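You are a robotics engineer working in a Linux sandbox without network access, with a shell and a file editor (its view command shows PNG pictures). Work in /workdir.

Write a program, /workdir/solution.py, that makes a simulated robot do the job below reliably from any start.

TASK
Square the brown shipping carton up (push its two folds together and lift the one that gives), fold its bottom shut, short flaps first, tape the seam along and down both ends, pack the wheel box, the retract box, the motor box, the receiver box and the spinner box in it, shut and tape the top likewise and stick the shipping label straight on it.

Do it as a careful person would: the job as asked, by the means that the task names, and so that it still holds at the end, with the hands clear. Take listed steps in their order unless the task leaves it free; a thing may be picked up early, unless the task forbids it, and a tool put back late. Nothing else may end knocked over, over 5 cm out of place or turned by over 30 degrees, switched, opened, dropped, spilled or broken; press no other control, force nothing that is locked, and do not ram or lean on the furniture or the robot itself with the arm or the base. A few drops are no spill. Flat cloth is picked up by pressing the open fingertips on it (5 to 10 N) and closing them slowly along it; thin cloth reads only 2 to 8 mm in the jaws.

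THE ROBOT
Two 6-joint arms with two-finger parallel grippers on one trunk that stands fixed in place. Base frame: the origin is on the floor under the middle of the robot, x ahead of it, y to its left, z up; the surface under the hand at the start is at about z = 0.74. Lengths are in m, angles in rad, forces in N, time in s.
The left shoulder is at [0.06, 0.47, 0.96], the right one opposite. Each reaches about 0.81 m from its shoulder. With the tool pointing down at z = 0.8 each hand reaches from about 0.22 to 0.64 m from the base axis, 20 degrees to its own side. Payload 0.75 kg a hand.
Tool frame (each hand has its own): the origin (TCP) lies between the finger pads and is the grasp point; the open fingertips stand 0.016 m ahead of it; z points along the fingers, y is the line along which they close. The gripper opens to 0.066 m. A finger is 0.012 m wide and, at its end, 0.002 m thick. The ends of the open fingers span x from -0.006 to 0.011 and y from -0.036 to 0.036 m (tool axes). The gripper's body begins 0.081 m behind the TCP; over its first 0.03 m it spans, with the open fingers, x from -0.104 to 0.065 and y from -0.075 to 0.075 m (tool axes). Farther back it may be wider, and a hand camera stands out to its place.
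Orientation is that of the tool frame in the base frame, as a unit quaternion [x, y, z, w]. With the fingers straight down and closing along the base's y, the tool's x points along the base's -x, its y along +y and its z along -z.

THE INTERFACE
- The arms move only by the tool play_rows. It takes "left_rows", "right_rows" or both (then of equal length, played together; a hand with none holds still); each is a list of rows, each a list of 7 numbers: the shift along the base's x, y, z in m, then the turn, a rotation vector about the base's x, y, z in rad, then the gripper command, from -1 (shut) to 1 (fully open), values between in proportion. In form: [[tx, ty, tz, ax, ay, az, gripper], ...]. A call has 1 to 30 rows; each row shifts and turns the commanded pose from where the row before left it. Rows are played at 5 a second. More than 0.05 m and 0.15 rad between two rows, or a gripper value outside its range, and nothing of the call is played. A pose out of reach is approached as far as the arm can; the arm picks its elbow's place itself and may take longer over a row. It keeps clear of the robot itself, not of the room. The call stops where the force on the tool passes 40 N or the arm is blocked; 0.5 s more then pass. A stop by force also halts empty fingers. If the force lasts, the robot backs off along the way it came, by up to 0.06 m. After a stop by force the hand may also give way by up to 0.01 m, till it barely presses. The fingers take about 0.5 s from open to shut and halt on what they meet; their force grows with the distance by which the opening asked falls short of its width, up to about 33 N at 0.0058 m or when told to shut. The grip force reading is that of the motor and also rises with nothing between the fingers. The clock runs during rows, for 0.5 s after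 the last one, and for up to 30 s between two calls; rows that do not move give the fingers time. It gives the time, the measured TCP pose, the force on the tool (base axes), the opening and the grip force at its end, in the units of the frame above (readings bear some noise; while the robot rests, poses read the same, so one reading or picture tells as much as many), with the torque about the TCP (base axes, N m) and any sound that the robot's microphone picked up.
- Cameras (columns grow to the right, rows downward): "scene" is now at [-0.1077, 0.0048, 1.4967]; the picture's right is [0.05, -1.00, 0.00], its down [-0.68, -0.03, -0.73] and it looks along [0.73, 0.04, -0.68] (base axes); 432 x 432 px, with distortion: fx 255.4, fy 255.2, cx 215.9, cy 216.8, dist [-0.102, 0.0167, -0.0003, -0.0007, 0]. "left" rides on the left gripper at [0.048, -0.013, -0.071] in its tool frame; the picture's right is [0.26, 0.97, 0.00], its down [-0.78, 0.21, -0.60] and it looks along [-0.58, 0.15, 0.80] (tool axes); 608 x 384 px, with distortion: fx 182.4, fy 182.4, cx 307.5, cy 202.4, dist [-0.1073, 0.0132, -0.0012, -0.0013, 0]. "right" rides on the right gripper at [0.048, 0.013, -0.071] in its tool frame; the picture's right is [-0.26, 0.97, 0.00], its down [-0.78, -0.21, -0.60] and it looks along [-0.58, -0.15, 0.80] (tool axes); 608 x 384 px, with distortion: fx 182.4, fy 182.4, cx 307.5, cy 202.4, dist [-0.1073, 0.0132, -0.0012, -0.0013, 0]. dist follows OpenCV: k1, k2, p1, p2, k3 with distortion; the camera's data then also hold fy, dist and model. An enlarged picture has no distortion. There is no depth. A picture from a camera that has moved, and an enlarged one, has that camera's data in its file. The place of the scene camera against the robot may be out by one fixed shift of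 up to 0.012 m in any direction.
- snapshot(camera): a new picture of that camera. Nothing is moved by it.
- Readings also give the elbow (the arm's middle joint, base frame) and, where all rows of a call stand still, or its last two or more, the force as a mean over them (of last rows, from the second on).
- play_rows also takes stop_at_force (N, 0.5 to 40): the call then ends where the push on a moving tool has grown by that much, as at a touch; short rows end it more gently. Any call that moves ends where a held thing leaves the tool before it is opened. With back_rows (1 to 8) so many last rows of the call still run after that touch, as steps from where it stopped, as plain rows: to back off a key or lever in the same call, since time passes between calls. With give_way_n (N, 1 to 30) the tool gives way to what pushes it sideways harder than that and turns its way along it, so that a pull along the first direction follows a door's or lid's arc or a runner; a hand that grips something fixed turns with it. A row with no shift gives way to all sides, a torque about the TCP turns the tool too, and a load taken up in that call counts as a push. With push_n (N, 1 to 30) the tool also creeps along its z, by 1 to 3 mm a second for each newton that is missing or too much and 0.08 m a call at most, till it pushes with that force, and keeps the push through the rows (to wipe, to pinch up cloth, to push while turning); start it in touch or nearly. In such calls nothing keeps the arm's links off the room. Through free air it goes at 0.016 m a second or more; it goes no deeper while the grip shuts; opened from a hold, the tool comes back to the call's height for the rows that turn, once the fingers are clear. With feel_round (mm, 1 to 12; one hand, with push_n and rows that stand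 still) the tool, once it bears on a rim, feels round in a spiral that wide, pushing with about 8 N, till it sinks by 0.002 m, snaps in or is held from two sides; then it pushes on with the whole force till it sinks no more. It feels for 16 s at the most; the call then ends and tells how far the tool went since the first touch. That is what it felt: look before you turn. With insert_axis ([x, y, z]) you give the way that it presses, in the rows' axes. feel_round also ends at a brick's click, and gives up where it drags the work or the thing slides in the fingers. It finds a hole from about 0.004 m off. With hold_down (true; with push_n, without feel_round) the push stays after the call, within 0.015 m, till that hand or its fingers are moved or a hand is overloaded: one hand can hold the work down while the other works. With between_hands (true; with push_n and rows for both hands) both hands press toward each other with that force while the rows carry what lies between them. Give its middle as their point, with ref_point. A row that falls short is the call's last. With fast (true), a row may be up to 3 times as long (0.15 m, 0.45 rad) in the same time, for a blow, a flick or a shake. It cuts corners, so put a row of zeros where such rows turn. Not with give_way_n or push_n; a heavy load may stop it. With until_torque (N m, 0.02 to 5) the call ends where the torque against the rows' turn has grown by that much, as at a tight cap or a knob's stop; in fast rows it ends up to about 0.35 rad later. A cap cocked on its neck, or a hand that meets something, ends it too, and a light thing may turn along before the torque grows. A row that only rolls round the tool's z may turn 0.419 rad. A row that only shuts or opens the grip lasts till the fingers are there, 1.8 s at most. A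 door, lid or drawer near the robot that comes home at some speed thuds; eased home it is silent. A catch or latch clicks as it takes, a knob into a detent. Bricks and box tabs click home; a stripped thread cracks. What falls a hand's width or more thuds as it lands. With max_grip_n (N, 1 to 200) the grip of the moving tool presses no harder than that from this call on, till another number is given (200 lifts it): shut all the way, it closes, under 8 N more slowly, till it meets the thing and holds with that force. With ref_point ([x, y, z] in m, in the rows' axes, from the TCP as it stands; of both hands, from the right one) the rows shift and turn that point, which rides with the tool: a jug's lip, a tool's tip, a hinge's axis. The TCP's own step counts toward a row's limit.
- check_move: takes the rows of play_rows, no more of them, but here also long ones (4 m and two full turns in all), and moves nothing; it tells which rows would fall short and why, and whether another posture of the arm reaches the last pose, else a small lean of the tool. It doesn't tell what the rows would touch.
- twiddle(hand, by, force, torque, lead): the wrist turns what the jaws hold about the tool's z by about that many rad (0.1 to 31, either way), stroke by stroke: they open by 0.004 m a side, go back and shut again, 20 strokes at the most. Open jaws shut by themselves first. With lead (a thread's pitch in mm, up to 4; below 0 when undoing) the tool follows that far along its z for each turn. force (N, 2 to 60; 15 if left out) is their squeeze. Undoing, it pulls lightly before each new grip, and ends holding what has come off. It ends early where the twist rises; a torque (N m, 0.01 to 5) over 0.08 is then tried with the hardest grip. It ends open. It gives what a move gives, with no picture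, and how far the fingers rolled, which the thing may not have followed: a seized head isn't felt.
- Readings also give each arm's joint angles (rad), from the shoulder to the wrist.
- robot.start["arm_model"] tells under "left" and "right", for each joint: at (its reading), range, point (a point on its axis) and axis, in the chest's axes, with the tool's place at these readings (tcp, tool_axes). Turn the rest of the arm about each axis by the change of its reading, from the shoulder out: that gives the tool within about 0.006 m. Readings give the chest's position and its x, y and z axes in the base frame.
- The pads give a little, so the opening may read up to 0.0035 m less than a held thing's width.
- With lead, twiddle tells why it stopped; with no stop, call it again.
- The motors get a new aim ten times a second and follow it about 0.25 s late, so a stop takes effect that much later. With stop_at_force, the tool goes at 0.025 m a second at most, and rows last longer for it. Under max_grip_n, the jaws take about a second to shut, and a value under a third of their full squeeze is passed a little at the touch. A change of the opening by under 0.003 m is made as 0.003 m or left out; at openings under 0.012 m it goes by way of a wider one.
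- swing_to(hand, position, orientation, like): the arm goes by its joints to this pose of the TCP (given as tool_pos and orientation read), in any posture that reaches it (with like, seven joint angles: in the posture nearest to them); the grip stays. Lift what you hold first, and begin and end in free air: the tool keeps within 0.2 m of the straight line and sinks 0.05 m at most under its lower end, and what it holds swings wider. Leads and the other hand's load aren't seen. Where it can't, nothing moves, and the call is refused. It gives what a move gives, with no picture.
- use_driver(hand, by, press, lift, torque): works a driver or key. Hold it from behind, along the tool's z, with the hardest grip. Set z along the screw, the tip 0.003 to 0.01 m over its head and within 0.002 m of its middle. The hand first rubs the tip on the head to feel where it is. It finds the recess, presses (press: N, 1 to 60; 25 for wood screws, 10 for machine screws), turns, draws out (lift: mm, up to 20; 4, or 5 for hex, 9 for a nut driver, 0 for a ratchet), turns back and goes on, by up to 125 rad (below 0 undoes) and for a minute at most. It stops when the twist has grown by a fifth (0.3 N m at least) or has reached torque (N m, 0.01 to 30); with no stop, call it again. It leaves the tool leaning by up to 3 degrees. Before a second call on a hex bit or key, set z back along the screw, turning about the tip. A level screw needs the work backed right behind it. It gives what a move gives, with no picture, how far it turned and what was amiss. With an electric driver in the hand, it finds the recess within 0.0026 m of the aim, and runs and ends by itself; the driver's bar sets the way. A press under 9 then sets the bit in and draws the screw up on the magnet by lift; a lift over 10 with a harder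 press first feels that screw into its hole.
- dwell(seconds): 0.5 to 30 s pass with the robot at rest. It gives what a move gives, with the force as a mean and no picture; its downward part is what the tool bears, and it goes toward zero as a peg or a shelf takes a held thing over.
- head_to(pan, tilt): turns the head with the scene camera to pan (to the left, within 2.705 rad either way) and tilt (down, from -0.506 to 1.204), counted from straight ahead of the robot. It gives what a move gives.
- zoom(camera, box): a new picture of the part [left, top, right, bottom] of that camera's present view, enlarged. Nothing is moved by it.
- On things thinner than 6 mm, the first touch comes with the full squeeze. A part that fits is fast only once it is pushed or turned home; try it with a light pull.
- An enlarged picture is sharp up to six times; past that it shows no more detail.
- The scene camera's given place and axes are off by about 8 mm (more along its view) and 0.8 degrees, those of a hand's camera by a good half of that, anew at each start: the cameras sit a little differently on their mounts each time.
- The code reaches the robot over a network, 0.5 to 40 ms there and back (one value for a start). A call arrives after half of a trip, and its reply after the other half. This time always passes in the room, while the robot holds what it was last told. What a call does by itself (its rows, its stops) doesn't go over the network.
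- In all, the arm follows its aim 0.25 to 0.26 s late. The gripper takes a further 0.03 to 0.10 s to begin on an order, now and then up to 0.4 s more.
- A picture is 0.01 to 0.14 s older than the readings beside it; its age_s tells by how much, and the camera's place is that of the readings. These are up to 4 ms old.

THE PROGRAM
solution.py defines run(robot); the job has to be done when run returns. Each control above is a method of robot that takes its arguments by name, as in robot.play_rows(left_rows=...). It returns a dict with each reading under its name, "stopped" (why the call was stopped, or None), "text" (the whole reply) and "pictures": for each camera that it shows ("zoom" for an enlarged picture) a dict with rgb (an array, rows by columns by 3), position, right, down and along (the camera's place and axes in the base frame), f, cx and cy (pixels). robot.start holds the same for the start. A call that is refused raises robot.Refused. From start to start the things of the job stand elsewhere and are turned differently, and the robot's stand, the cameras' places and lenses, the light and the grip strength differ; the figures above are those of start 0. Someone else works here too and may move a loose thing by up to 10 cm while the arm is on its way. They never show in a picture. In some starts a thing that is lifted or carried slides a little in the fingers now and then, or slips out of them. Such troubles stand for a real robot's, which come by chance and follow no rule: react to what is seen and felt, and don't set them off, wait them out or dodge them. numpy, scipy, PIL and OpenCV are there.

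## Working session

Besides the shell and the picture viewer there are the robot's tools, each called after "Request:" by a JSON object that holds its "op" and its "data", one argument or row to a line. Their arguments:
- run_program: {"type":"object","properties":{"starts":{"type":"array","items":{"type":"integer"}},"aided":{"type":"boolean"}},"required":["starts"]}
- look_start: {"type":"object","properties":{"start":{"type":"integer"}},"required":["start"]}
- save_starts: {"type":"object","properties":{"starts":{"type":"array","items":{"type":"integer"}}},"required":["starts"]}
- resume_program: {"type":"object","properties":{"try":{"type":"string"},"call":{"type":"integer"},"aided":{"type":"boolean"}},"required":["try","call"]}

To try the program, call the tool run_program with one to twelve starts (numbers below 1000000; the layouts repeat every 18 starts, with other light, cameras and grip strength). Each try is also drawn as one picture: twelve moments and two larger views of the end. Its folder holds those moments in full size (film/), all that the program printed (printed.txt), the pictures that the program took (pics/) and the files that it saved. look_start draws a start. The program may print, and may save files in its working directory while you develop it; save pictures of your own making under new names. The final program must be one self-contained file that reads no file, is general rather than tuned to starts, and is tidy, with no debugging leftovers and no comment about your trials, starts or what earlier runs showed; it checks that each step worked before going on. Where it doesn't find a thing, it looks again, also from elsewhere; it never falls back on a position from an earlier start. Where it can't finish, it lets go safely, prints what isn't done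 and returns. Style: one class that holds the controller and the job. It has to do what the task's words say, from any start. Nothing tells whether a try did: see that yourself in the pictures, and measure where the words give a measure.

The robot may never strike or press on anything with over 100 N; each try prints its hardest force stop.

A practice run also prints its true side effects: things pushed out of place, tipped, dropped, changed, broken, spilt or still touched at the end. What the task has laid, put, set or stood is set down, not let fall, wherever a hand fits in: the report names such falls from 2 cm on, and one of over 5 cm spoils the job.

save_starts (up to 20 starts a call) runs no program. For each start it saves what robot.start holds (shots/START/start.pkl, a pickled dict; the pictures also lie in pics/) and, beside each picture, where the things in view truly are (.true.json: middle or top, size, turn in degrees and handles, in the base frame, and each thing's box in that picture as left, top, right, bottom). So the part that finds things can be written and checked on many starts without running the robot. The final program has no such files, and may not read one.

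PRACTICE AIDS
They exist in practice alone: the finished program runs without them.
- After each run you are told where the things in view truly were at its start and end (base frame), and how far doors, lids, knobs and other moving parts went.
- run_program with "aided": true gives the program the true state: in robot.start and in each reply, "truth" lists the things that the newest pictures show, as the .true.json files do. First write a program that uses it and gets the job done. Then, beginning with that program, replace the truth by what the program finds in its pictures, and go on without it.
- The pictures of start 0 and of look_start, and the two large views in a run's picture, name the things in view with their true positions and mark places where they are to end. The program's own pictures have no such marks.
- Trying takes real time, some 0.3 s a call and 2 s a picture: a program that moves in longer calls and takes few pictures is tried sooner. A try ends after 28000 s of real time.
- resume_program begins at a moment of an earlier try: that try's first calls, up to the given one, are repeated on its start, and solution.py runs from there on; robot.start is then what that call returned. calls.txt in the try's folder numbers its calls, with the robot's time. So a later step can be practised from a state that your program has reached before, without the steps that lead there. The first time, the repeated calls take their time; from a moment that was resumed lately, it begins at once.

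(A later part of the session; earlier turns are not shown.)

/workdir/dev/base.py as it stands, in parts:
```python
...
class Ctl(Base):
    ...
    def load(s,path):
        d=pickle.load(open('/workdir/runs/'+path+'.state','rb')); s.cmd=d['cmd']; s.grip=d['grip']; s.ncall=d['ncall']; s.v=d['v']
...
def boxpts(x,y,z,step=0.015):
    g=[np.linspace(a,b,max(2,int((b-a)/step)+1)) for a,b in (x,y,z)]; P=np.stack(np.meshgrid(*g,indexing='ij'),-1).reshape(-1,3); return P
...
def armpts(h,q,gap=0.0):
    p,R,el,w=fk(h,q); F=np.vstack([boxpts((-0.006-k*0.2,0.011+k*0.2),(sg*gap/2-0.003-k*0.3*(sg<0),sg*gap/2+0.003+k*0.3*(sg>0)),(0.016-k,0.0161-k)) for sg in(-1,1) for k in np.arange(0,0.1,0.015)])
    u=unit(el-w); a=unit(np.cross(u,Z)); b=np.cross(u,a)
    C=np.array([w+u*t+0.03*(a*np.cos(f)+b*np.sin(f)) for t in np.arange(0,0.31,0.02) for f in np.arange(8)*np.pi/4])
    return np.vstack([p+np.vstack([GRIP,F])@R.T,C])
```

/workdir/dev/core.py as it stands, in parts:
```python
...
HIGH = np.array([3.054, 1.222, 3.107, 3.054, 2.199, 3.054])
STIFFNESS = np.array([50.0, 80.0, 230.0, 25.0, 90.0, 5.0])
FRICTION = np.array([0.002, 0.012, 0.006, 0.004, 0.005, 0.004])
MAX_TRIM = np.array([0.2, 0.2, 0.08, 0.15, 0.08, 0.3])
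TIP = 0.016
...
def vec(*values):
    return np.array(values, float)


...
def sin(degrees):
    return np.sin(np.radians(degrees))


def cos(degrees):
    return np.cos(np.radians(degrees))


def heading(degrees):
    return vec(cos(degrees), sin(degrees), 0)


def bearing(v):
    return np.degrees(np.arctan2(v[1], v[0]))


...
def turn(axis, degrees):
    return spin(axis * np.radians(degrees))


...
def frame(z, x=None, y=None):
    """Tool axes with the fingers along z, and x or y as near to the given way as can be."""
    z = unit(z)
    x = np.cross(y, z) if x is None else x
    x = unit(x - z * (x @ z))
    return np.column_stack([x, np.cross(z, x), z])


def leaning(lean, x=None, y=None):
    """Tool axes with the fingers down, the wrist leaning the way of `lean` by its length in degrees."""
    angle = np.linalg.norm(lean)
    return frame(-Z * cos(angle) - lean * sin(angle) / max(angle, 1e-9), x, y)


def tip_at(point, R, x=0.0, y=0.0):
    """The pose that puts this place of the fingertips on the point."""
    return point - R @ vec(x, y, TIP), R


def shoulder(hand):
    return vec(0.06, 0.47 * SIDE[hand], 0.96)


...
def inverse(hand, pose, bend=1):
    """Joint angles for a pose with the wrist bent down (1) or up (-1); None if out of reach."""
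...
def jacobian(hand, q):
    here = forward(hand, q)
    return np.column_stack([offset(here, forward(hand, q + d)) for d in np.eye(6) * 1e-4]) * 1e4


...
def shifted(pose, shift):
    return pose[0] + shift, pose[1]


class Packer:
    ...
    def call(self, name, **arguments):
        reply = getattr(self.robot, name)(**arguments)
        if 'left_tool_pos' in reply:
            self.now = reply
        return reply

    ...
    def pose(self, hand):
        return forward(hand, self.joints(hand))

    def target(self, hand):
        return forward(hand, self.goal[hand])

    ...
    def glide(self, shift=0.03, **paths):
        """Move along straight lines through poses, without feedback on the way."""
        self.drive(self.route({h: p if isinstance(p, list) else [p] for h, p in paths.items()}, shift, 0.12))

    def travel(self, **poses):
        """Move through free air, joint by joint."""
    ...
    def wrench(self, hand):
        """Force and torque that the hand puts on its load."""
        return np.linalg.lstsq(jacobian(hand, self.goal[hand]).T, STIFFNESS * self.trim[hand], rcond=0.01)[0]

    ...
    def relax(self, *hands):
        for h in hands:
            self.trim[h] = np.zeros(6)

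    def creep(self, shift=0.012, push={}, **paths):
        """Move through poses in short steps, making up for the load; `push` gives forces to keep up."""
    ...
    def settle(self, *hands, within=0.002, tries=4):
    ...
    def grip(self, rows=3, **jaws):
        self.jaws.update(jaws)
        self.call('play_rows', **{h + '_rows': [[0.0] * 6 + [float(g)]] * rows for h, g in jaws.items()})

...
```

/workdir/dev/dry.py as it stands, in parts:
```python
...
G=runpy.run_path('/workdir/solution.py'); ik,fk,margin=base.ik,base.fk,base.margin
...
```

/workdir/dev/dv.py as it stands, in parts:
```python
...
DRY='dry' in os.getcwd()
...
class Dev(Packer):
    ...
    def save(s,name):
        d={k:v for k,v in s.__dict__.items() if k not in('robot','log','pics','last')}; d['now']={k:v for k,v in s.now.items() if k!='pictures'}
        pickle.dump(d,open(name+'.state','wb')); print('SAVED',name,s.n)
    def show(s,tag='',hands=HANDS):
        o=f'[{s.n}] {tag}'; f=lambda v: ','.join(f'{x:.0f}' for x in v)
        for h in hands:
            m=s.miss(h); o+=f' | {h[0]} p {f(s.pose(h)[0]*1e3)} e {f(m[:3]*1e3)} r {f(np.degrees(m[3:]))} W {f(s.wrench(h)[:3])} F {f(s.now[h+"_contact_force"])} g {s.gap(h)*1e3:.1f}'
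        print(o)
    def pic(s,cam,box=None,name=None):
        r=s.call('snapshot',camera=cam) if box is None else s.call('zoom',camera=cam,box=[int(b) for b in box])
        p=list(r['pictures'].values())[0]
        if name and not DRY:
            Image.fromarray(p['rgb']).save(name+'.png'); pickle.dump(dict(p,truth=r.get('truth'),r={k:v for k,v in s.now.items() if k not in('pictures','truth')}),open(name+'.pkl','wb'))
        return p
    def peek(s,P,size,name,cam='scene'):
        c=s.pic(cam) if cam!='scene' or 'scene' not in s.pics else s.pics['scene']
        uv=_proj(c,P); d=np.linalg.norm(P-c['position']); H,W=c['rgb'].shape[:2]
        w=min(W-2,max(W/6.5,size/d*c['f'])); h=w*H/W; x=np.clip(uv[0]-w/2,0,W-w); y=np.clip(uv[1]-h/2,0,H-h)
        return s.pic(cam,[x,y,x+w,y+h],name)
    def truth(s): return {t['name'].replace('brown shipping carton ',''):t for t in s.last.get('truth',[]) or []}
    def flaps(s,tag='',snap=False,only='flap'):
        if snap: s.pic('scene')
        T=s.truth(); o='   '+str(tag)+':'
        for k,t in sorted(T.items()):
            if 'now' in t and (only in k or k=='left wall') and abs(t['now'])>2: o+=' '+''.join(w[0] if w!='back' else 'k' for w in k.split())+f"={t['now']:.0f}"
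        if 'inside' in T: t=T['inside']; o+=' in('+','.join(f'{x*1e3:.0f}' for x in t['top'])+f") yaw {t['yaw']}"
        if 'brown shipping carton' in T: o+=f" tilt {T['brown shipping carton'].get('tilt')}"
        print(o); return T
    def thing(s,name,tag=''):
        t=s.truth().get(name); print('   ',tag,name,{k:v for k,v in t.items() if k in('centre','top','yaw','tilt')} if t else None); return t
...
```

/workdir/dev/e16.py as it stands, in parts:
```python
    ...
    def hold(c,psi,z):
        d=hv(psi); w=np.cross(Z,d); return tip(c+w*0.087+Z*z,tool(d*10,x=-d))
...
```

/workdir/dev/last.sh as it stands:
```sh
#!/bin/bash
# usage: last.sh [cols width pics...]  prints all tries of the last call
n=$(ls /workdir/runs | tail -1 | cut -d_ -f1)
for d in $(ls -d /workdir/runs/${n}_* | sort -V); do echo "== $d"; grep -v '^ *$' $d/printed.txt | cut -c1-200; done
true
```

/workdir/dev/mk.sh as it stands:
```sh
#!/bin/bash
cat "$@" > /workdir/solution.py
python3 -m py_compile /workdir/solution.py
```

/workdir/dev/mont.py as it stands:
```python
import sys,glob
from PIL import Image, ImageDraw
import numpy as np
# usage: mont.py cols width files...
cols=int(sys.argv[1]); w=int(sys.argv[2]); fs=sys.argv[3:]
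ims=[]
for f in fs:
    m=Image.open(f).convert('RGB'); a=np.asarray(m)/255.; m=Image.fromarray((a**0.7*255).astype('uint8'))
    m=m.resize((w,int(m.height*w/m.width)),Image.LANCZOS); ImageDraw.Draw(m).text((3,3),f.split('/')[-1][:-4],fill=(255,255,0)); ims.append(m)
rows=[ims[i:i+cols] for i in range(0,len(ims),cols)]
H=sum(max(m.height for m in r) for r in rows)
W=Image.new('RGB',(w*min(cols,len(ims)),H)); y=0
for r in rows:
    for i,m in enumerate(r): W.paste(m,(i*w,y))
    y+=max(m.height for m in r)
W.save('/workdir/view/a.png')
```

View /workdir/view/a.png

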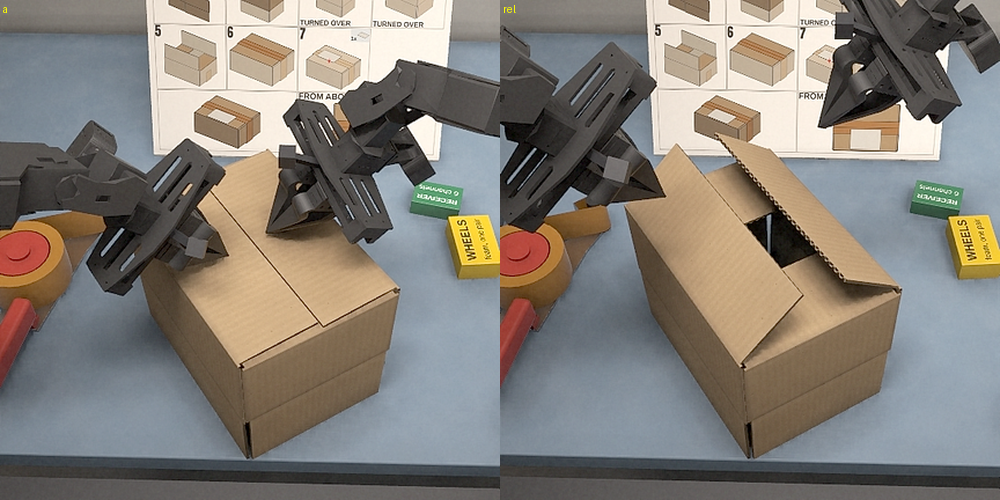

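```bash
cd /workdir/dev; python3 - <<'E'
import re
t=open('core.py').read()
t=t.replace("[50.0, 80.0, 230.0, 25.0, 90.0, 5.0]","[50.0, 250.0, 240.0, 70.0, 40.0, 10.0]").replace("MAX_TRIM = np.array([0.2, 0.2, 0.08, 0.15, 0.08, 0.3])","MAX_TRIM = np.array([0.16, 0.07, 0.05, 0.08, 0.12, 0.25])")
t=t.replace('''        """Force and torque that the hand puts on its load."""
        return np.linalg.lstsq(jacobian(hand, self.goal[hand]).T, STIFFNESS * self.trim[hand], rcond=0.01)[0]''','''        """The force that the hand puts on its load."""
        lag = jacobian(hand, self.goal[hand])[:3].T / (STIFFNESS * FRICTION)[:, None]
        return np.linalg.lstsq(lag, self.trim[hand] / FRICTION, rcond=None)[0]''')
open('core.py','w').write(t)
E
cat > srch.py <<'E'
from core import *
import base,itertools
from scipy.spatial import cKDTree
def cyl(c,r,z0,z1): return np.array([[c[0]+r*cos(a),c[1]+r*sin(a),z] for a in range(0,360,20) for z in np.linspace(z0,z1,4)])
GUN=np.vstack([cyl((0,0),0.012,-0.029,0.026),cyl((-0.1085,0.058),0.055,-0.029,0.029),base.boxpts((-0.296,-0.175),(0.0235,0.0435),(-0.016,0.016)),base.boxpts((-0.2,0),(0.0,0.03),(-0.029,-0.028))])
def gunpose(c,d,s,z,phi):
    W=np.cross(Z,d); h=d*cos(phi)+Z*sin(phi); R=np.column_stack([-h,np.cross(W,-h),W]); return c+d*s+Z*z,R
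def hand(g,pitch=0,X0=-0.195):
    R=frame(vec(sin(pitch),0,-cos(pitch)),x=-X); return g[0]+g[1]@vec(X0,0.0335,-0.004),g[1]@R
def reach(h,pose): return np.linalg.norm(pose[0]-pose[1][:,2]*0.2-shoulder(h))
if __name__=='__main__':
  out=[]
  for cx,cy,psi in itertools.product((0.36,0.39,0.42),(-0.02,0.02,0.06),(10,20,30,40,50)):
    c=vec(cx,cy,0); d=heading(psi); W=np.cross(Z,d); ok=True; L={}
    for top in (0.931,0.845):
        run=[(-0.136,top-0.055,110),(-0.136,top,105),(-0.10,top+0.012,95),(0,top+0.012,90),(0.124,top+0.012,70),(0.136,top,25),(0.136,top-0.06,15),(0.136,top-0.06,70)]
        for i,e in enumerate(run):
            g=gunpose(c,d,*e); p=hand(g); q=inverse('left',p,-1)
            if q is None: ok=False; break
            L[top,i]=(g,q,reach('left',p))
        if not ok: break
    if not ok: continue
    lr=max(v[2] for v in L.values()); q5=min(abs(v[1][4]) for v in L.values())
    for sh,a,lean,fl in itertools.product((0.02,0.05,0.08),(0,15,30),(0,10,20,30),(1,-1)):
        l=-d*cos(a)-W*sin(a); cl=1; rr=0
        for top in (0.931,0.845):
            p=tip_at(c+d*sh+Z*top,leaning(l*lean,x=l*fl)); q=inverse('right',p,1); rr=max(rr,reach('right',p))
            if q is None or rr>0.595: cl=-1; break
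            T=cKDTree(base.armpts('right',q,0.066))
            for i in range(3):
                g,ql,_=L[top,i]; cl=min(cl,T.query(np.vstack([g[0]+GUN@g[1].T,base.armpts('left',ql,0.02)]))[0].min())
        if cl>0.03: out.append((round(cl,3),cx,cy,psi,sh,a,lean,fl,round(rr,3),round(lr,3),round(q5,2)))
  out.sort(reverse=True)
  for o in out[:25]: print(*o)
E
time python3 srch.py
```

```text
0.052 0.36 0.06 20 0.08 30 30 1 0.586 0.55 0.45
0.052 0.36 0.02 20 0.08 30 20 1 0.592 0.56 0.44
0.05 0.36 0.02 20 0.08 30 30 1 0.554 0.56 0.44
0.047 0.36 0.06 20 0.08 30 30 -1 0.586 0.55 0.45
0.038 0.36 0.02 20 0.05 30 20 1 0.568 0.56 0.44
0.032 0.36 0.02 20 0.05 30 20 -1 0.568 0.56 0.44
real	0m8.890s
user	0m9.030s
sys	0m0.044s
```

```bash
cd /workdir/dev; cat > /tmp/b.py <<'E'
import sys; sys.path.insert(0,'/workdir/dev')
from srch import *
np.set_printoptions(precision=2,suppress=True,linewidth=200)
for c,psi in ((vec(0.391,0.046,0),34),(vec(0.36,0.03,0),20)):
  d=heading(psi); W=np.cross(Z,d)
  for top in (0.931,0.845):
    for e in [(-0.136,top-0.055,110),(-0.136,top,105),(-0.10,top+0.012,95),(0,top+0.012,90),(0.124,top+0.012,70),(0.136,top,25),(0.136,top-0.06,15),(0.136,top-0.06,70)]:
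        o=f'{e[0]:.2f} {e[1]:.2f} {e[2]}'
        for pitch,b in ((0,-1),(20,-1),(20,1)):
            p=hand(gunpose(c,d,*e),pitch); q=[x for x in base.ik('left',*p) if x[4]*b>0]; o+=f' | {reach("left",p):.2f} {q[0][3:] if q else None}'
        print(o)
E
python3 /tmp/b.py
```

```text
-0.14 0.88 110 | 0.40 [ 0.77 -0.8   2.2 ] | 0.44 [ 1.57 -0.64  1.45] | 0.44 [-1.57  0.64 -1.69]
-0.14 0.93 105 | 0.41 [ 0.88 -0.66  2.12] | 0.46 [ 1.84 -0.59  1.2 ] | 0.46 [-1.3   0.59 -1.94]
-0.10 0.94 95 | 0.40 [ 0.69 -0.52  2.43] | 0.44 [ 2.07 -0.38  1.08] | 0.44 [-1.07  0.38 -2.07]
0.00 0.94 90 | 0.38 [-0.03 -0.41 -3.12] | 0.43 [-3.08 -0.17 -0.06] | 0.43 [0.06 0.17 3.08]
0.12 0.94 70 | 0.43 [-1.02 -0.63 -1.87] | 0.48 [-1.92 -0.69 -1.01] | 0.48 [1.22 0.69 2.13]
0.14 0.93 25 | 0.49 [-1.14 -0.89 -1.07] | 0.54 [-1.62 -1.14 -0.63] | 0.54 [1.52 1.14 2.51]
0.14 0.87 15 | 0.49 [-1.04 -0.98 -1.07] | 0.55 [-1.5  -1.21 -0.67] | 0.55 [1.64 1.21 2.47]
0.14 0.87 70 | 0.41 [-0.85 -0.77 -2.11] | 0.46 [-1.66 -0.66 -1.35] | 0.46 [1.48 0.66 1.79]
-0.14 0.79 110 | 0.39 [ 0.65 -0.98  2.39] | 0.42 [ 1.26 -0.68  1.85] | 0.42 [-1.88  0.68 -1.29]
-0.14 0.84 105 | 0.39 [ 0.68 -0.84  2.38] | 0.43 [ 1.44 -0.58  1.68] | 0.43 [-1.7   0.58 -1.46]
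-0.10 0.86 95 | 0.37 [ 0.48 -0.75  2.69] | 0.40 [ 1.33 -0.35  1.86] | 0.40 [-1.81  0.35 -1.28]
0.00 0.86 90 | 0.35 [-0.02 -0.7  -3.13] | 0.39 [-0.09 -0.11 -3.06] | 0.39 [3.05 0.11 0.09]
0.12 0.86 70 | 0.40 [-0.78 -0.79 -2.18] | 0.44 [-1.59 -0.64 -1.43] | 0.44 [1.55 0.64 1.71]
0.14 0.84 25 | 0.48 [-1.01 -0.98 -1.28] | 0.53 [-1.53 -1.14 -0.85] | 0.53 [1.62 1.14 2.3 ]
0.14 0.78 15 | 0.50 [-0.97 -1.06 -1.22] | 0.55 [-1.45 -1.22 -0.81] | 0.55 [1.69 1.22 2.33]
0.14 0.78 70 | 0.40 [-0.7  -0.94 -2.33] | 0.43 [-1.35 -0.68 -1.75] | 0.43 [1.79 0.68 1.39]
-0.14 0.88 110 | 0.35 [ 0.45 -0.77  2.46] | 0.39 [ 1.33 -0.47  1.64] | 0.39 [-1.81  0.47 -1.51]
-0.14 0.93 105 | 0.36 [ 0.51 -0.57  2.44] | 0.41 [ 1.78 -0.39  1.21] | 0.41 [-1.37  0.39 -1.93]
-0.10 0.94 95 | 0.36 [ 0.14 -0.44  2.93] | 0.41 [ 2.53 -0.18  0.54] | 0.41 [-0.61  0.18 -2.6 ]
0.00 0.94 90 | 0.38 [-0.65 -0.51 -2.56] | 0.42 [-2.14 -0.32 -1.08] | 0.42 [1.   0.32 2.07]
0.12 0.94 70 | 0.47 [-1.25 -0.79 -1.66] | 0.52 [-1.94 -0.9  -1.02] | 0.52 [1.2  0.9  2.12]
0.14 0.93 25 | 0.54 [-1.35 -0.97 -0.82] | 0.60 [-1.75 -1.32 -0.26] | 0.60 [1.39 1.32 2.88]
0.14 0.87 15 | 0.55 [-1.27 -1.02 -0.8 ] | 0.61 None | 0.61 None
0.14 0.87 70 | 0.45 [-1.1  -0.88 -1.89] | 0.50 [-1.77 -0.86 -1.28] | 0.50 [1.37 0.86 1.86]
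-0.14 0.79 110 | 0.34 [ 0.37 -1.02  2.6 ] | 0.36 [ 0.91 -0.6   2.12] | 0.36 [-2.23  0.6  -1.02]
-0.14 0.84 105 | 0.34 [ 0.36 -0.83  2.63] | 0.37 [ 1.11 -0.42  1.93] | 0.37 [-2.04  0.42 -1.21]
-0.10 0.86 95 | 0.33 [ 0.09 -0.74  2.99] | 0.37 [ 0.62 -0.17  2.47] | 0.37 [-2.52  0.17 -0.67]
0.00 0.86 90 | 0.35 [-0.44 -0.76 -2.81] | 0.38 [-1.21 -0.29 -2.05] | 0.38 [1.93 0.29 1.09]
0.12 0.86 70 | 0.44 [-1.05 -0.89 -1.96] | 0.48 [-1.72 -0.83 -1.35] | 0.48 [1.42 0.83 1.79]
0.14 0.84 25 | 0.54 [-1.23 -1.02 -1.03] | 0.59 [-1.68 -1.28 -0.53] | 0.59 [1.46 1.28 2.61]
0.14 0.78 15 | 0.56 [-1.2  -1.06 -0.93] | 0.62 None | 0.62 None
0.14 0.78 70 | 0.44 [-0.96 -0.99 -2.13] | 0.47 [-1.57 -0.84 -1.59] | 0.47 [1.58 0.84 1.55]
```

```bash
cd /workdir/dev; sed -i 's/R=frame(vec(sin(pitch),0,-cos(pitch)),x=-X)/R=frame(vec(sin(pitch),0,-cos(pitch)),x=X)/; s/(0.36,0.39,0.42),(-0.02,0.02,0.06),(10,20,30,40,50)/(0.36,0.39,0.42),(0.0,0.046),(20,27,34,45)/; s/(0.02,0.05,0.08),(0,15,30),(0,10,20,30),(1,-1)/(0.03,0.055,0.08),(15,30,40),(10,20,30),(1,-1)/; s/cl>0.03/cl>0.015/' srch.py; sed -i 's/  for o in out\[:25\]: print(\*o)/  seen={}\n  for o in out:\n    seen[o[1:4]]=seen.get(o[1:4],0)+1\n    if seen[o[1:4]]<3: print(*o)/' srch.py; python3 srch.py
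```

```text
0.068 0.36 0.046 20 0.08 40 30 1 0.575 0.554 0.45
0.068 0.36 0.046 20 0.08 40 30 -1 0.575 0.554 0.45
0.064 0.36 0.0 20 0.08 40 30 1 0.54 0.566 0.43
0.064 0.36 0.0 20 0.08 40 30 -1 0.54 0.566 0.43
0.057 0.36 0.046 27 0.08 40 30 1 0.582 0.512 0.44
0.057 0.36 0.046 27 0.08 40 30 -1 0.582 0.512 0.44
0.054 0.36 0.0 27 0.08 40 30 1 0.547 0.523 0.4
0.054 0.36 0.0 27 0.08 40 30 -1 0.547 0.523 0.4
0.05 0.39 0.0 27 0.08 40 30 1 0.565 0.552 0.4
0.05 0.39 0.0 27 0.08 40 30 -1 0.565 0.552 0.4
0.046 0.36 0.046 34 0.08 40 30 1 0.589 0.469 0.43
0.046 0.36 0.046 34 0.08 40 30 -1 0.589 0.469 0.43
0.045 0.39 0.046 27 0.055 40 30 1 0.577 0.541 0.45
0.045 0.39 0.046 27 0.055 40 30 -1 0.577 0.541 0.45
0.042 0.36 0.0 34 0.08 40 30 1 0.554 0.48 0.41
0.042 0.36 0.0 34 0.08 40 30 -1 0.554 0.48 0.41
0.037 0.39 0.046 34 0.055 40 30 1 0.584 0.498 0.41
0.037 0.39 0.046 34 0.055 40 30 -1 0.584 0.498 0.41
0.037 0.39 0.0 34 0.08 40 30 1 0.573 0.508 0.38
0.037 0.39 0.0 34 0.08 40 30 -1 0.573 0.508 0.38
0.033 0.42 0.0 34 0.08 40 30 1 0.593 0.537 0.36
0.033 0.42 0.0 34 0.08 40 30 -1 0.593 0.537 0.36
0.032 0.42 0.046 27 0.03 40 30 1 0.573 0.57 0.43
0.032 0.42 0.046 27 0.03 40 30 -1 0.573 0.57 0.43
0.029 0.42 0.046 34 0.03 40 30 1 0.579 0.527 0.41
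0.029 0.42 0.046 34 0.03 40 30 -1 0.579 0.527 0.41
0.024 0.36 0.046 45 0.055 40 30 1 0.578 0.465 0.48
0.024 0.36 0.046 45 0.055 40 30 -1 0.578 0.465 0.48
0.023 0.36 0.0 45 0.08 40 30 1 0.567 0.509 0.42
0.023 0.36 0.0 45 0.08 40 30 -1 0.567 0.509 0.42
0.018 0.39 0.046 45 0.03 40 30 1 0.571 0.467 0.48
0.018 0.39 0.046 45 0.03 40 30 -1 0.571 0.467 0.48
0.017 0.39 0.0 45 0.08 40 30 1 0.585 0.51 0.42
0.017 0.39 0.0 45 0.08 40 30 -1 0.585 0.51 0.42
0.015 0.42 0.046 45 0.03 40 30 1 0.59 0.47 0.44
0.015 0.42 0.046 45 0.03 40 30 -1 0.59 0.47 0.44
```

```bash
cd /workdir/dev; cat > f2.py <<'E'
def main(robot,S):
    s=Dev(robot,'025_start5/long'); S.append(s)
    c=vec(0.391,0.046,0); d=heading(34); W=np.cross(Z,d); s.v=dict(c=c,d=d)
    s.pic('scene'); t=s.thing('red tape gun') or dict(centre=[0.449,0.342,0.769],yaw=-9)
    Rg=turn(Z,t['yaw']); G=(vec(*t['centre'])+Rg@vec(0.1415,-0.0505,0),Rg); s.v['G']=G
    R=Rg@frame(-Z,x=X); p=G[0]+Rg@vec(-0.195,0.0335,-0.004); s.v['pick']=p,R
    s.jaws['left']=0.6; s.jaws['right']=1
    s.glide(left=shifted(s.target('left'),W*0.08+Z*0.02),right=shifted(s.target('right'),-W*0.05))
    s.travel(left=(p+Z*0.1,R)); s.settle('left'); s.glide(left=(p+Z*0.04,R)); s.settle('left'); s.glide(0.015,left=(p,R)); s.settle('left'); s.show('at',['left'])
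    s.peek(G[0]-Rg[:,0]*0.13,0.4,'g0'); s.grip(5,left=-1); s.show('shut',['left']); s.pic('scene'); s.thing('red tape gun'); s.save('gun')
    s.creep(left=(p+Z*0.04,R)); s.settle('left'); s.show('up',['left']); s.peek(G[0]-Rg[:,0]*0.13,0.4,'g1'); s.pic('scene'); s.thing('red tape gun'); print(s.trim['left'])
    s.glide(left=(p+Z*0.22,R)); s.settle('left'); s.show('up',['left']); s.pic('scene',name='g2'); s.thing('red tape gun'); print(s.trim['left']); s.save('up')
E
cd ..; dev/mk.sh dev/core.py dev/dv.py dev/f2.py; python3 dev/dry.py 025_start5/long
```

```text
dry ok 193
```

Request:
{"op": "resume_program", "data": {
  "try": "025_start5",
  "call": 156,
  "aided": true
}}

```text
start 5: the program ran to its end; ended at 220 s after 23 calls; force stops 0; side effects: tape gun is still touched; picture: runs/026_start5/film.png
truly, at the start (base frame, m): wheel box middle [0.549, -0.226, 0.755], turned 5.0 degrees; brown shipping carton inside top [0.39, 0.105, 0.828], turned -90.0 degrees; retract box middle [0.455, -0.412, 0.756], turned -5.0 degrees; motor box middle [0.296, -0.28, 0.76], turned 18.0 degrees; receiver box middle [0.636, -0.187, 0.752], turned 76.0 degrees; spinner box middle [0.356, -0.363, 0.761], turned -173.0 degrees; shipping label middle [0.52, 0.465, 0.815], turned -90.0 degrees; brown shipping carton left wall middle [0.435, 0.14, 0.749], turned to 2.0 degrees (shut 90.0, open 0.0); brown shipping carton left bottom flap middle [0.345, 0.14, 0.749], turned to 0.0 degrees (shut 90.0, open 0.0); brown shipping carton front bottom flap middle [0.341, 0.105, 0.742], turned to 0.0 degrees (shut 90.0, open 0.0); brown shipping carton left top flap middle [0.525, 0.14, 0.749], turned to 0.0 degrees (shut 90.0, open 0.0); red tape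 gun middle [0.454, 0.33, 0.769], turned 0.0 degrees; brown shipping carton back bottom flap middle [0.341, -0.065, 0.752], turned to 0.0 degrees (shut 90.0, open 0.0); brown shipping carton back wall middle [0.435, -0.065, 0.752], turned to 178.0 degrees (shut 90.0, open 0.0); brown shipping carton back top flap middle [0.529, -0.065, 0.752], turned to 0.0 degrees (shut 90.0, open 0.0); label feeder middle [0.546, 0.465, 0.777], turned -90.0 degrees
truly, at the end (base frame, m): brown shipping carton middle [0.343, 0.118, 0.876], turned -146.0 degrees; wheel box middle [0.549, -0.226, 0.755], turned 5.0 degrees; retract box middle [0.455, -0.412, 0.756], turned -5.0 degrees; motor box middle [0.296, -0.28, 0.76], turned 18.0 degrees; receiver box middle [0.636, -0.187, 0.752], turned 76.0 degrees; spinner box middle [0.356, -0.363, 0.761], turned -173.0 degrees; shipping label middle [0.52, 0.465, 0.815], turned -90.0 degrees; red tape gun middle [0.443, 0.341, 0.943], turned -10.0 degrees; brown shipping carton back bottom flap middle [0.416, -0.002, 0.954], turned to 51.0 degrees (shut 90.0, open 0.0); brown shipping carton back wall middle [0.435, -0.029, 0.876], turned to 92.3 degrees (shut 90.0, open 0.0); brown shipping carton right bottom flap middle [0.325, -0.002, 0.922], turned to 91.8 degrees (shut 90.0, open 0.0); brown shipping carton left bottom flap middle [0.453, 0.09, 0.923], turned to 90.8 degrees (shut 90.0, open 0.0); brown shipping carton front bottom flap middle [0.361, 0.09, 0.955], turned to 50.6 degrees (shut 90.0, open 0.0); brown shipping carton right wall middle [0.288, -0.025, 0.876], turned to 87.7 degrees (shut 90.0, open 0.0); brown shipping carton back top flap middle [0.434, -0.028, 0.783], turned to 1.8 degrees (shut 90.0, open 0.0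); label feeder middle [0.546, 0.465, 0.777], turned -90.0 degrees
truly, parts that move: brown shipping carton left wall turns from 90 (shut) to 0 (open) degrees: 2 at the start, 2 to 87.8 on the way, 87.7 at the end; brown shipping carton left bottom flap turns from 90 (shut) to 0 (open) degrees: 0 at the start, 0 to 95 on the way, 90.8 at the end; brown shipping carton front bottom flap turns from 90 (shut) to 0 (open) degrees: 0 at the start, 0 to 90.3 on the way, 50.6 at the end; brown shipping carton left top flap turns from 90 (shut) to 0 (open) degrees: 0 at the start, 0 to 0 on the way, 0 at the end; brown shipping carton back bottom flap turns from 90 (shut) to 0 (open) degrees: 0 at the start, -2.8 to 90.4 on the way, 51 at the end; brown shipping carton back wall turns from 90 (shut) to 0 (open) degrees: 178 at the start, 92.2 to 178 on the way, 92.3 at the end; brown shipping carton back top flap turns from 90 (shut) to 0 (open) degrees: 0 at the start, 0 to 2.3 on the way, 1.8 at the end; brown shipping carton right bottom flap turns from 90 (shut) to 0 (open) degrees: 95.2 at the start, 90 to 95.2 on the way, 91.8 at the end
```

```bash
cd /workdir; dev/last.sh; python3 dev/mont.py 3 420 runs/026_start5/g[012].png
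```

```text
== /workdir/runs/026_start5
     red tape gun None
[164] at | l p 393,334,764 e -0,1,-1 r 0,0,-0 W 0,-0,8 F -0,-0,3 g 52.4
[166] shut | l p 394,334,764 e 0,1,-1 r -0,-0,-0 W 0,-0,8 F 1,-0,6 g 21.8
     red tape gun {'centre': [0.449, 0.342, 0.769], 'yaw': -9.0, 'tilt': 0}
SAVED gun 167
[174] up | l p 395,333,805 e 1,-0,-0 r 0,-0,0 W -1,0,16 F -2,1,0 g 21.8
     red tape gun {'centre': [0.452, 0.341, 0.798], 'yaw': -9.0, 'tilt': 12}
[-0.0004 -0.0152 -0.0145 -0.003   0.0053 -0.0077]
[178] up | l p 393,333,985 e -0,-0,0 r 0,0,-0 W -1,0,13 F 9,-4,-5 g 21.8
     red tape gun {'centre': [0.443, 0.341, 0.943], 'yaw': -10.0, 'tilt': 49}
[-0.0004 -0.0177 -0.0145 -0.003   0.0037 -0.0077]
SAVED up 179
```

View /workdir/view/a.png

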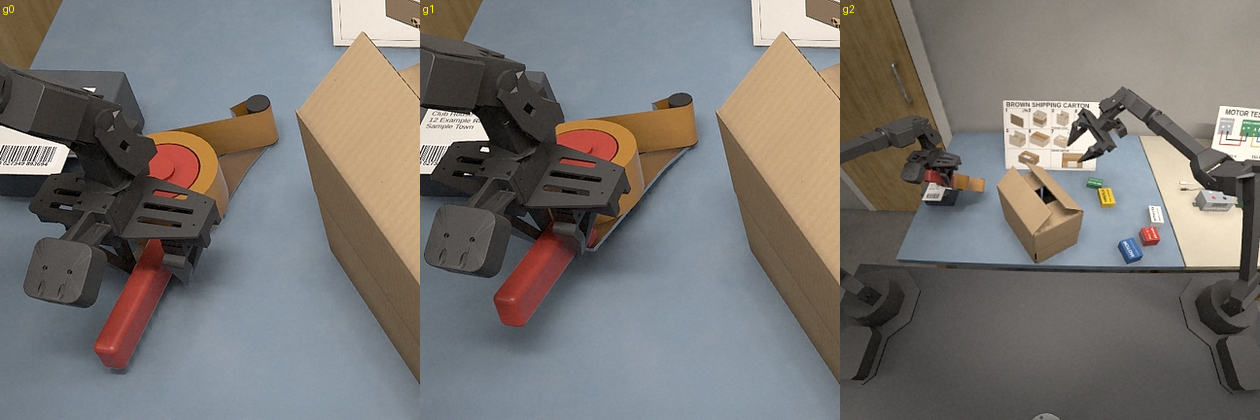

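```bash
cd /workdir/dev; cat > /tmp/b.py <<'E'
import sys; sys.path.insert(0,'/workdir/dev')
from srch import *
np.set_printoptions(precision=2,suppress=True,linewidth=200)
ST=((vec(0.391,0.046,0),34),(vec(0.35,0.03,0),35),(vec(0.36,0.03,0),45))
for top in (0.931,0.845):
    for e in [(-0.136,top-0.055,140),(-0.136,top-0.055,110),(-0.136,top,105),(-0.10,top+0.012,95),(-0.05,top+0.012,90),(0,top+0.012,90),(0.124,top+0.012,70),(0.136,top,35),(0.136,top-0.06,30),(0.136,top-0.06,70)]:
        o=f'{e[0]:.2f} {e[1]:.2f} {e[2]}'
        for c,psi in ST:
            p=hand(gunpose(c,heading(psi),*e),48,-0.2); q=[x for x in base.ik('left',*p) if x[4]>0]; o+=f' | {reach("left",p):.2f} {q[0][3:] if q else None}'
        print(o)
for x,y in ((0.395,0.31),(0.395,0.364),(0.53,0.31),(0.53,0.364)):
    G=(vec(x+0.1415,y-0.0505,0.769),np.eye(3)); p=hand(G,46,-0.2); print(base.ik('left',*p))
E
python3 /tmp/b.py
```

```text
-0.14 0.88 140 | 0.57 [-1.08  1.42  0.58] | 0.60 [-1.07  1.59  0.41] | 0.66 None
-0.14 0.88 110 | 0.53 [-0.7   1.07  0.62] | 0.55 [-0.72  1.18  0.66] | 0.60 [-0.71  1.44  0.6 ]
-0.14 0.93 105 | 0.55 [-0.56  1.17  0.47] | 0.57 [-0.6   1.27  0.54] | 0.61 None
-0.10 0.94 95 | 0.54 [-0.3   1.06  0.32] | 0.54 [-0.38  1.12  0.44] | 0.58 [-0.46  1.27  0.56]
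-0.05 0.94 90 | 0.53 [-0.09  1.    0.13] | 0.53 [-0.19  1.02  0.28] | 0.55 [-0.32  1.11  0.48]
0.00 0.94 90 | 0.52 [ 0.01  0.99 -0.01] | 0.52 [-0.1   0.99  0.14] | 0.53 [-0.25  1.05  0.37]
0.12 0.94 70 | 0.58 [ 0.62  1.34 -0.4 ] | 0.55 [ 0.6   1.21 -0.38] | 0.52 [ 0.51  1.07 -0.25]
0.14 0.93 35 | 0.63 None | 0.59 [ 1.13  1.56 -0.32] | 0.53 [ 1.14  1.36 -0.47]
0.14 0.87 30 | 0.62 None | 0.58 [ 1.19  1.53 -0.46] | 0.52 [ 1.24  1.35 -0.63]
0.14 0.87 70 | 0.54 [ 0.68  1.14 -0.58] | 0.51 [ 0.68  1.03 -0.56] | 0.48 [ 0.61  0.88 -0.43]
-0.14 0.79 140 | 0.56 [-1.12  1.32  0.76] | 0.59 [-1.08  1.47  0.64] | 0.66 None
-0.14 0.79 110 | 0.50 [-0.82  0.89  0.83] | 0.52 [-0.81  0.99  0.87] | 0.57 [-0.77  1.2   0.83]
-0.14 0.84 105 | 0.51 [-0.65  0.93  0.66] | 0.53 [-0.68  1.03  0.73] | 0.57 [-0.68  1.23  0.74]
-0.10 0.86 95 | 0.49 [-0.38  0.79  0.44] | 0.50 [-0.46  0.85  0.59] | 0.53 [-0.53  0.99  0.73]
-0.05 0.86 90 | 0.48 [-0.12  0.71  0.17] | 0.48 [-0.24  0.74  0.36] | 0.50 [-0.39  0.83  0.6 ]
0.00 0.86 90 | 0.48 [ 0.01  0.7  -0.01] | 0.47 [-0.13  0.7   0.19] | 0.48 [-0.31  0.77  0.47]
0.12 0.86 70 | 0.53 [ 0.7   1.08 -0.61] | 0.50 [ 0.69  0.98 -0.58] | 0.47 [ 0.62  0.83 -0.44]
0.14 0.84 35 | 0.61 None | 0.57 [ 1.14  1.45 -0.57] | 0.51 [ 1.2   1.27 -0.7 ]
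0.14 0.78 30 | 0.61 None | 0.57 [ 1.21  1.45 -0.65] | 0.51 [ 1.29  1.29 -0.83]
0.14 0.78 70 | 0.51 [ 0.79  0.95 -0.79] | 0.48 [ 0.81  0.84 -0.78] | 0.44 [ 0.79  0.68 -0.67]
[array([ 0.93,  0.46,  2.57, -2.12,  0.74, -0.14]), array([ 0.93,  0.46,  2.57,  1.03, -0.74,  3.01])]
[array([ 0.75,  0.45,  2.7 , -2.4 ,  0.81,  0.01]), array([ 0.75,  0.45,  2.7 ,  0.74, -0.81, -3.13])]
[array([ 0.58,  0.56,  2.2 , -2.22,  0.52, -0.42]), array([ 0.58,  0.56,  2.2 ,  0.92, -0.52,  2.72])]
[array([ 0.43,  0.53,  2.3 , -2.51,  0.53, -0.26]), array([ 0.43,  0.53,  2.3 ,  0.63, -0.53,  2.89])]
```

```bash
cd /workdir/dev; cat > f3.py <<'E'
def main(robot,S):
    s=Dev(robot,'025_start5/long'); S.append(s)
    c=vec(0.391,0.046,0); d=heading(34); W=np.cross(Z,d); s.v=dict(c=c,d=d)
    t=dict(centre=[0.449,0.342,0.769],yaw=-9); s.jaws['right']=1
    s.glide(left=shifted(s.target('left'),W*0.08+Z*0.02),right=shifted(s.target('right'),-W*0.05))
    for pitch,zt in ((30,-0.018),(45,-0.016)):
        Rg=turn(Z,t['yaw']); G=(vec(*t['centre'])+Rg@vec(0.1415,-0.0505,0),Rg); s.v['G']=G
        R=Rg@frame(vec(sin(pitch),0,-cos(pitch)),x=X); p,R=tip_at(G[0]+Rg@vec(-0.19,0.0335,zt),R); s.v['pick']=p,R
        s.jaws['left']=0.6
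        s.travel(left=(p+Z*0.1,R)); s.settle('left'); s.glide(left=(p+Z*0.045,R)); s.settle('left'); s.glide(0.015,left=(p,R)); s.settle('left'); s.show('at',['left'])
        s.grip(5,left=-1); s.show('shut',['left']); print(s.now['left_grip_force']); s.pic('scene'); s.thing('red tape gun'); s.save('gun%d'%pitch)
        s.glide(0.015,left=(p+Z*0.08,R)); s.settle('left'); s.show('up',['left']); s.pic('scene'); s.thing('red tape gun'); s.call('dwell',seconds=10); s.peek(G[0]-Rg[:,0]*0.13+Z*0.08,0.4,'g%d'%pitch); s.pic('scene'); s.thing('red tape gun')
        if pitch==45: break
        s.relax('left'); s.glide(0.01,left=(p,R)); s.settle('left'); s.grip(4,left=0.6); s.relax('left'); s.glide(left=(p+Z*0.1,R)); s.pic('scene'); t=s.thing('red tape gun') or t
    s.pic('left',name='gl'); s.save('up')
E
cd ..; dev/mk.sh dev/core.py dev/dv.py dev/f3.py; python3 dev/dry.py 025_start5/long
```

```text
dry ok 219
```

Request:
{"op": "resume_program", "data": {
  "try": "025_start5",
  "call": 156,
  "aided": true
}}

```text
start 5: the program ran to its end; ended at 256 s after 39 calls; force stops 0; side effects: tape gun is still touched; picture: runs/027_start5/film.png
truly, at the start (base frame, m): wheel box middle [0.549, -0.226, 0.755], turned 5.0 degrees; brown shipping carton inside top [0.39, 0.105, 0.828], turned -90.0 degrees; retract box middle [0.455, -0.412, 0.756], turned -5.0 degrees; motor box middle [0.296, -0.28, 0.76], turned 18.0 degrees; receiver box middle [0.636, -0.187, 0.752], turned 76.0 degrees; spinner box middle [0.356, -0.363, 0.761], turned -173.0 degrees; shipping label middle [0.52, 0.465, 0.815], turned -90.0 degrees; brown shipping carton left wall middle [0.435, 0.14, 0.749], turned to 2.0 degrees (shut 90.0, open 0.0); brown shipping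 carton left bottom flap middle [0.345, 0.14, 0.749], turned to 0.0 degrees (shut 90.0, open 0.0); brown shipping carton front bottom flap middle [0.341, 0.105, 0.742], turned to 0.0 degrees (shut 90.0, open 0.0); brown shipping carton left top flap middle [0.525, 0.14, 0.749], turned to 0.0 degrees (shut 90.0, open 0.0); red tape gun middle [0.454, 0.33, 0.769], turned 0.0 degrees; brown shipping carton back bottom flap middle [0.341, -0.065, 0.752], turned to 0.0 degrees (shut 90.0, open 0.0); brown shipping carton back wall middle [0.435, -0.065, 0.752], turned to 178.0 degrees (shut 90.0, open 0.0); brown shipping carton back top flap middle [0.529, -0.065, 0.752], turned to 0.0 degrees (shut 90.0, open 0.0); label feeder middle [0.546, 0.465, 0.777], turned -90.0 degrees
truly, at the end (base frame, m): brown shipping carton middle [0.343, 0.118, 0.876], turned -146.0 degrees; wheel box middle [0.549, -0.226, 0.755], turned 5.0 degrees; retract box middle [0.455, -0.412, 0.756], turned -5.0 degrees; motor box middle [0.296, -0.28, 0.76], turned 18.0 degrees; receiver box middle [0.636, -0.187, 0.752], turned 76.0 degrees; spinner box middle [0.356, -0.363, 0.761], turned -173.0 degrees; shipping label middle [0.52, 0.465, 0.815], turned -90.0 degrees; red tape gun middle [0.452, 0.343, 0.838], turned -9.0 degrees; brown shipping carton back bottom flap middle [0.416, -0.002, 0.954], turned to 51.0 degrees (shut 90.0, open 0.0); brown shipping carton back wall middle [0.435, -0.029, 0.876], turned to 92.3 degrees (shut 90.0, open 0.0); brown shipping carton right bottom flap middle [0.325, -0.002, 0.922], turned to 91.8 degrees (shut 90.0, open 0.0); brown shipping carton left bottom flap middle [0.453, 0.09, 0.923], turned to 90.8 degrees (shut 90.0, open 0.0); brown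 shipping carton front bottom flap middle [0.361, 0.09, 0.955], turned to 50.6 degrees (shut 90.0, open 0.0); label feeder middle [0.546, 0.465, 0.777], turned -90.0 degrees; brown shipping carton front top flap middle [0.343, 0.117, 0.783], turned to 1.0 degrees (shut 90.0, open 0.0); brown shipping carton left wall middle [0.489, 0.113, 0.876], turned to 87.7 degrees (shut 90.0, open 0.0)
truly, parts that move: brown shipping carton left wall turns from 90 (shut) to 0 (open) degrees: 2 at the start, 2 to 87.7 on the way, 87.7 at the end; brown shipping carton left bottom flap turns from 90 (shut) to 0 (open) degrees: 0 at the start, 0 to 90.8 on the way, 90.8 at the end; brown shipping carton front bottom flap turns from 90 (shut) to 0 (open) degrees: 0 at the start, 0 to 50.6 on the way, 50.6 at the end; brown shipping carton left top flap turns from 90 (shut) to 0 (open) degrees: 0 at the start, -1.2 to 0 on the way, -1.2 at the end; brown shipping carton back bottom flap turns from 90 (shut) to 0 (open) degrees: 0 at the start, 0 to 51 on the way, 51 at the end; brown shipping carton back wall turns from 90 (shut) to 0 (open) degrees: 178 at the start, 92.3 to 178 on the way, 92.3 at the end; brown shipping carton back top flap turns from 90 (shut) to 0 (open) degrees: 0 at the start, 0 to 1.8 on the way, 1.8 at the end; brown shipping carton right bottom flap turns from 90 (shut) to 0 (open) degrees: 91.8 at the start, 91.8 to 91.8 on the way, 91.8 at the end
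```

```bash
cd /workdir; dev/last.sh; python3 dev/mont.py 3 420 runs/027_start5/g{30,45,l}.png
```

```text
== /workdir/runs/027_start5
[165] at | l p 390,334,764 e -1,0,-1 r 0,0,-0 W 7,-2,-10 F -1,-0,-4 g 52.4
[166] shut | l p 392,333,765 e 2,-1,0 r -0,-0,0 W 7,-2,-10 F 0,-1,-0 g 21.8
25.5
     red tape gun {'centre': [0.45, 0.342, 0.769], 'yaw': -9.0, 'tilt': 0}
SAVED gun30 167
[170] up | l p 390,334,844 e -1,-0,-0 r 0,0,0 W -7,3,13 F -0,1,-3 g 21.8
     red tape gun {'centre': [0.451, 0.34, 0.826], 'yaw': -10.0, 'tilt': 22}
     red tape gun {'centre': [0.453, 0.338, 0.828], 'yaw': -10.0, 'tilt': 22}
     red tape gun {'centre': [0.449, 0.343, 0.769], 'yaw': -9.0, 'tilt': 0}
[186] at | l p 386,335,763 e -1,-0,-1 r 0,0,-0 W -2,1,2 F -3,0,5 g 52.7
[187] shut | l p 387,335,763 e -1,-1,-1 r -0,0,-0 W -2,1,2 F -5,2,3 g 21.8
24.9
     red tape gun {'centre': [0.449, 0.343, 0.769], 'yaw': -9.0, 'tilt': 0}
SAVED gun45 188
[190] up | l p 387,337,844 e -0,1,-0 r 0,0,0 W 5,-1,-4 F -1,0,-8 g 21.8
     red tape gun {'centre': [0.45, 0.344, 0.836], 'yaw': -10.0, 'tilt': 11}
     red tape gun {'centre': [0.452, 0.343, 0.838], 'yaw': -9.0, 'tilt': 11}
SAVED up 195
```

View /workdir/view/a.png

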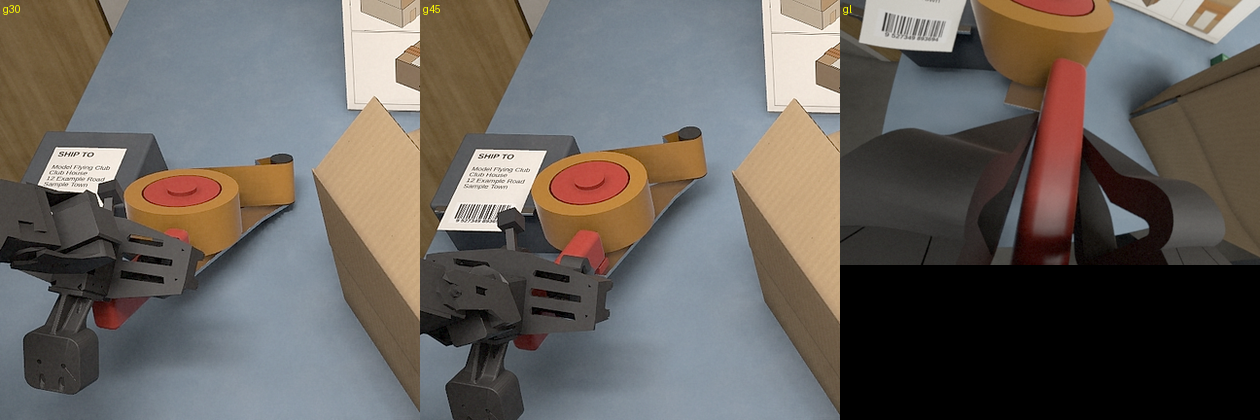

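```bash
cd /workdir/dev; cat > g.py <<'E'
def gunpose(c,d,s,z,phi,w=0.0):
    W=np.cross(Z,d); h=d*cos(phi)+Z*sin(phi); return c+d*s+Z*z+W*w,np.column_stack([-h,np.cross(W,-h),W])
def compose(a,b): return a[0]+a[1]@b[0],a[1]@b[1]
def invert(a): return -a[1].T@a[0],a[1].T
def gunstate(s,tag='',snap=True):
    if snap: s.pic('scene')
    t=s.truth().get('red tape gun')
    if t and not DRY:
        G=compose(s.pose('left'),invert(s.v['T'])); e=G[1].T@(vec(*t['centre'])-(G[0]+G[1]@vec(-0.1415,0.0505,0)))
        print('   ',tag,'gun off',np.round(e*1e3),'yaw',t['yaw'],round(bearing(G[1][:,0])),'tilt',t['tilt'])
E
cat > f4.py <<'E'
def main(robot,S):
    s=Dev(robot,'027_start5/up'); S.append(s); c,d=s.v['c'],s.v['d']; W=np.cross(Z,d); top=0.9307
    Rg=turn(Z,-9.4)@turn(Y,11); G=(vec(0.451,0.3435,0.837)+Rg@vec(0.1415,-0.0505,0),Rg); T=s.v['T']=compose(invert(G),s.pose('left')); print(T)
    gp=lambda *a,**k: compose(gunpose(c,d,*a,**k),T)
    l=-d*cos(35)-W*sin(35); hold=lambda z: tip_at(c+d*0.055+Z*z,leaning(l*30,x=l),-0.004)
    s.travel(right=hold(top+0.07)); s.settle('right'); s.creep(push={},right=hold(top+0.002)); s.flaps('held'); s.creep(push={'right':-Z*10},right=[hold(top-0.002)]*2); s.show('hold',['right']); s.flaps('held',True)
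    s.glide(left=shifted(s.target('left'),Z*0.17)); s.travel(left=gp(-0.18,top+0.0,80,0.17)); gunstate(s,'mid')
    s.glide(left=[gp(-0.18,top-0.0,92,0.0),gp(-0.16,top-0.055,95)]); s.settle('left'); s.show('pre'); gunstate(s,'pre'); s.peek(c-d*0.13+Z*0.93,0.4,'t0'); s.pic('left',name='l0'); s.save('pre_tape')
    for x in (-0.14,-0.134,-0.128):
        s.creep(0.005,left=gp(x,top-0.055,95)); s.show(x,['left']); gunstate(s); s.flaps()
    s.peek(c-d*0.13+Z*0.9,0.3,'t1')
    for z in (-0.04,-0.02,0):
        s.creep(0.005,left=gp(-0.128,top+z,95)); s.show(z,['left']); gunstate(s); s.flaps()
    s.peek(c-d*0.13+Z*0.9,0.3,'t2'); s.save('t2')
E
cd ..; dev/mk.sh dev/core.py dev/dv.py dev/g.py dev/f4.py; python3 dev/dry.py 027_start5/up
```

```text
dry ok 250
```

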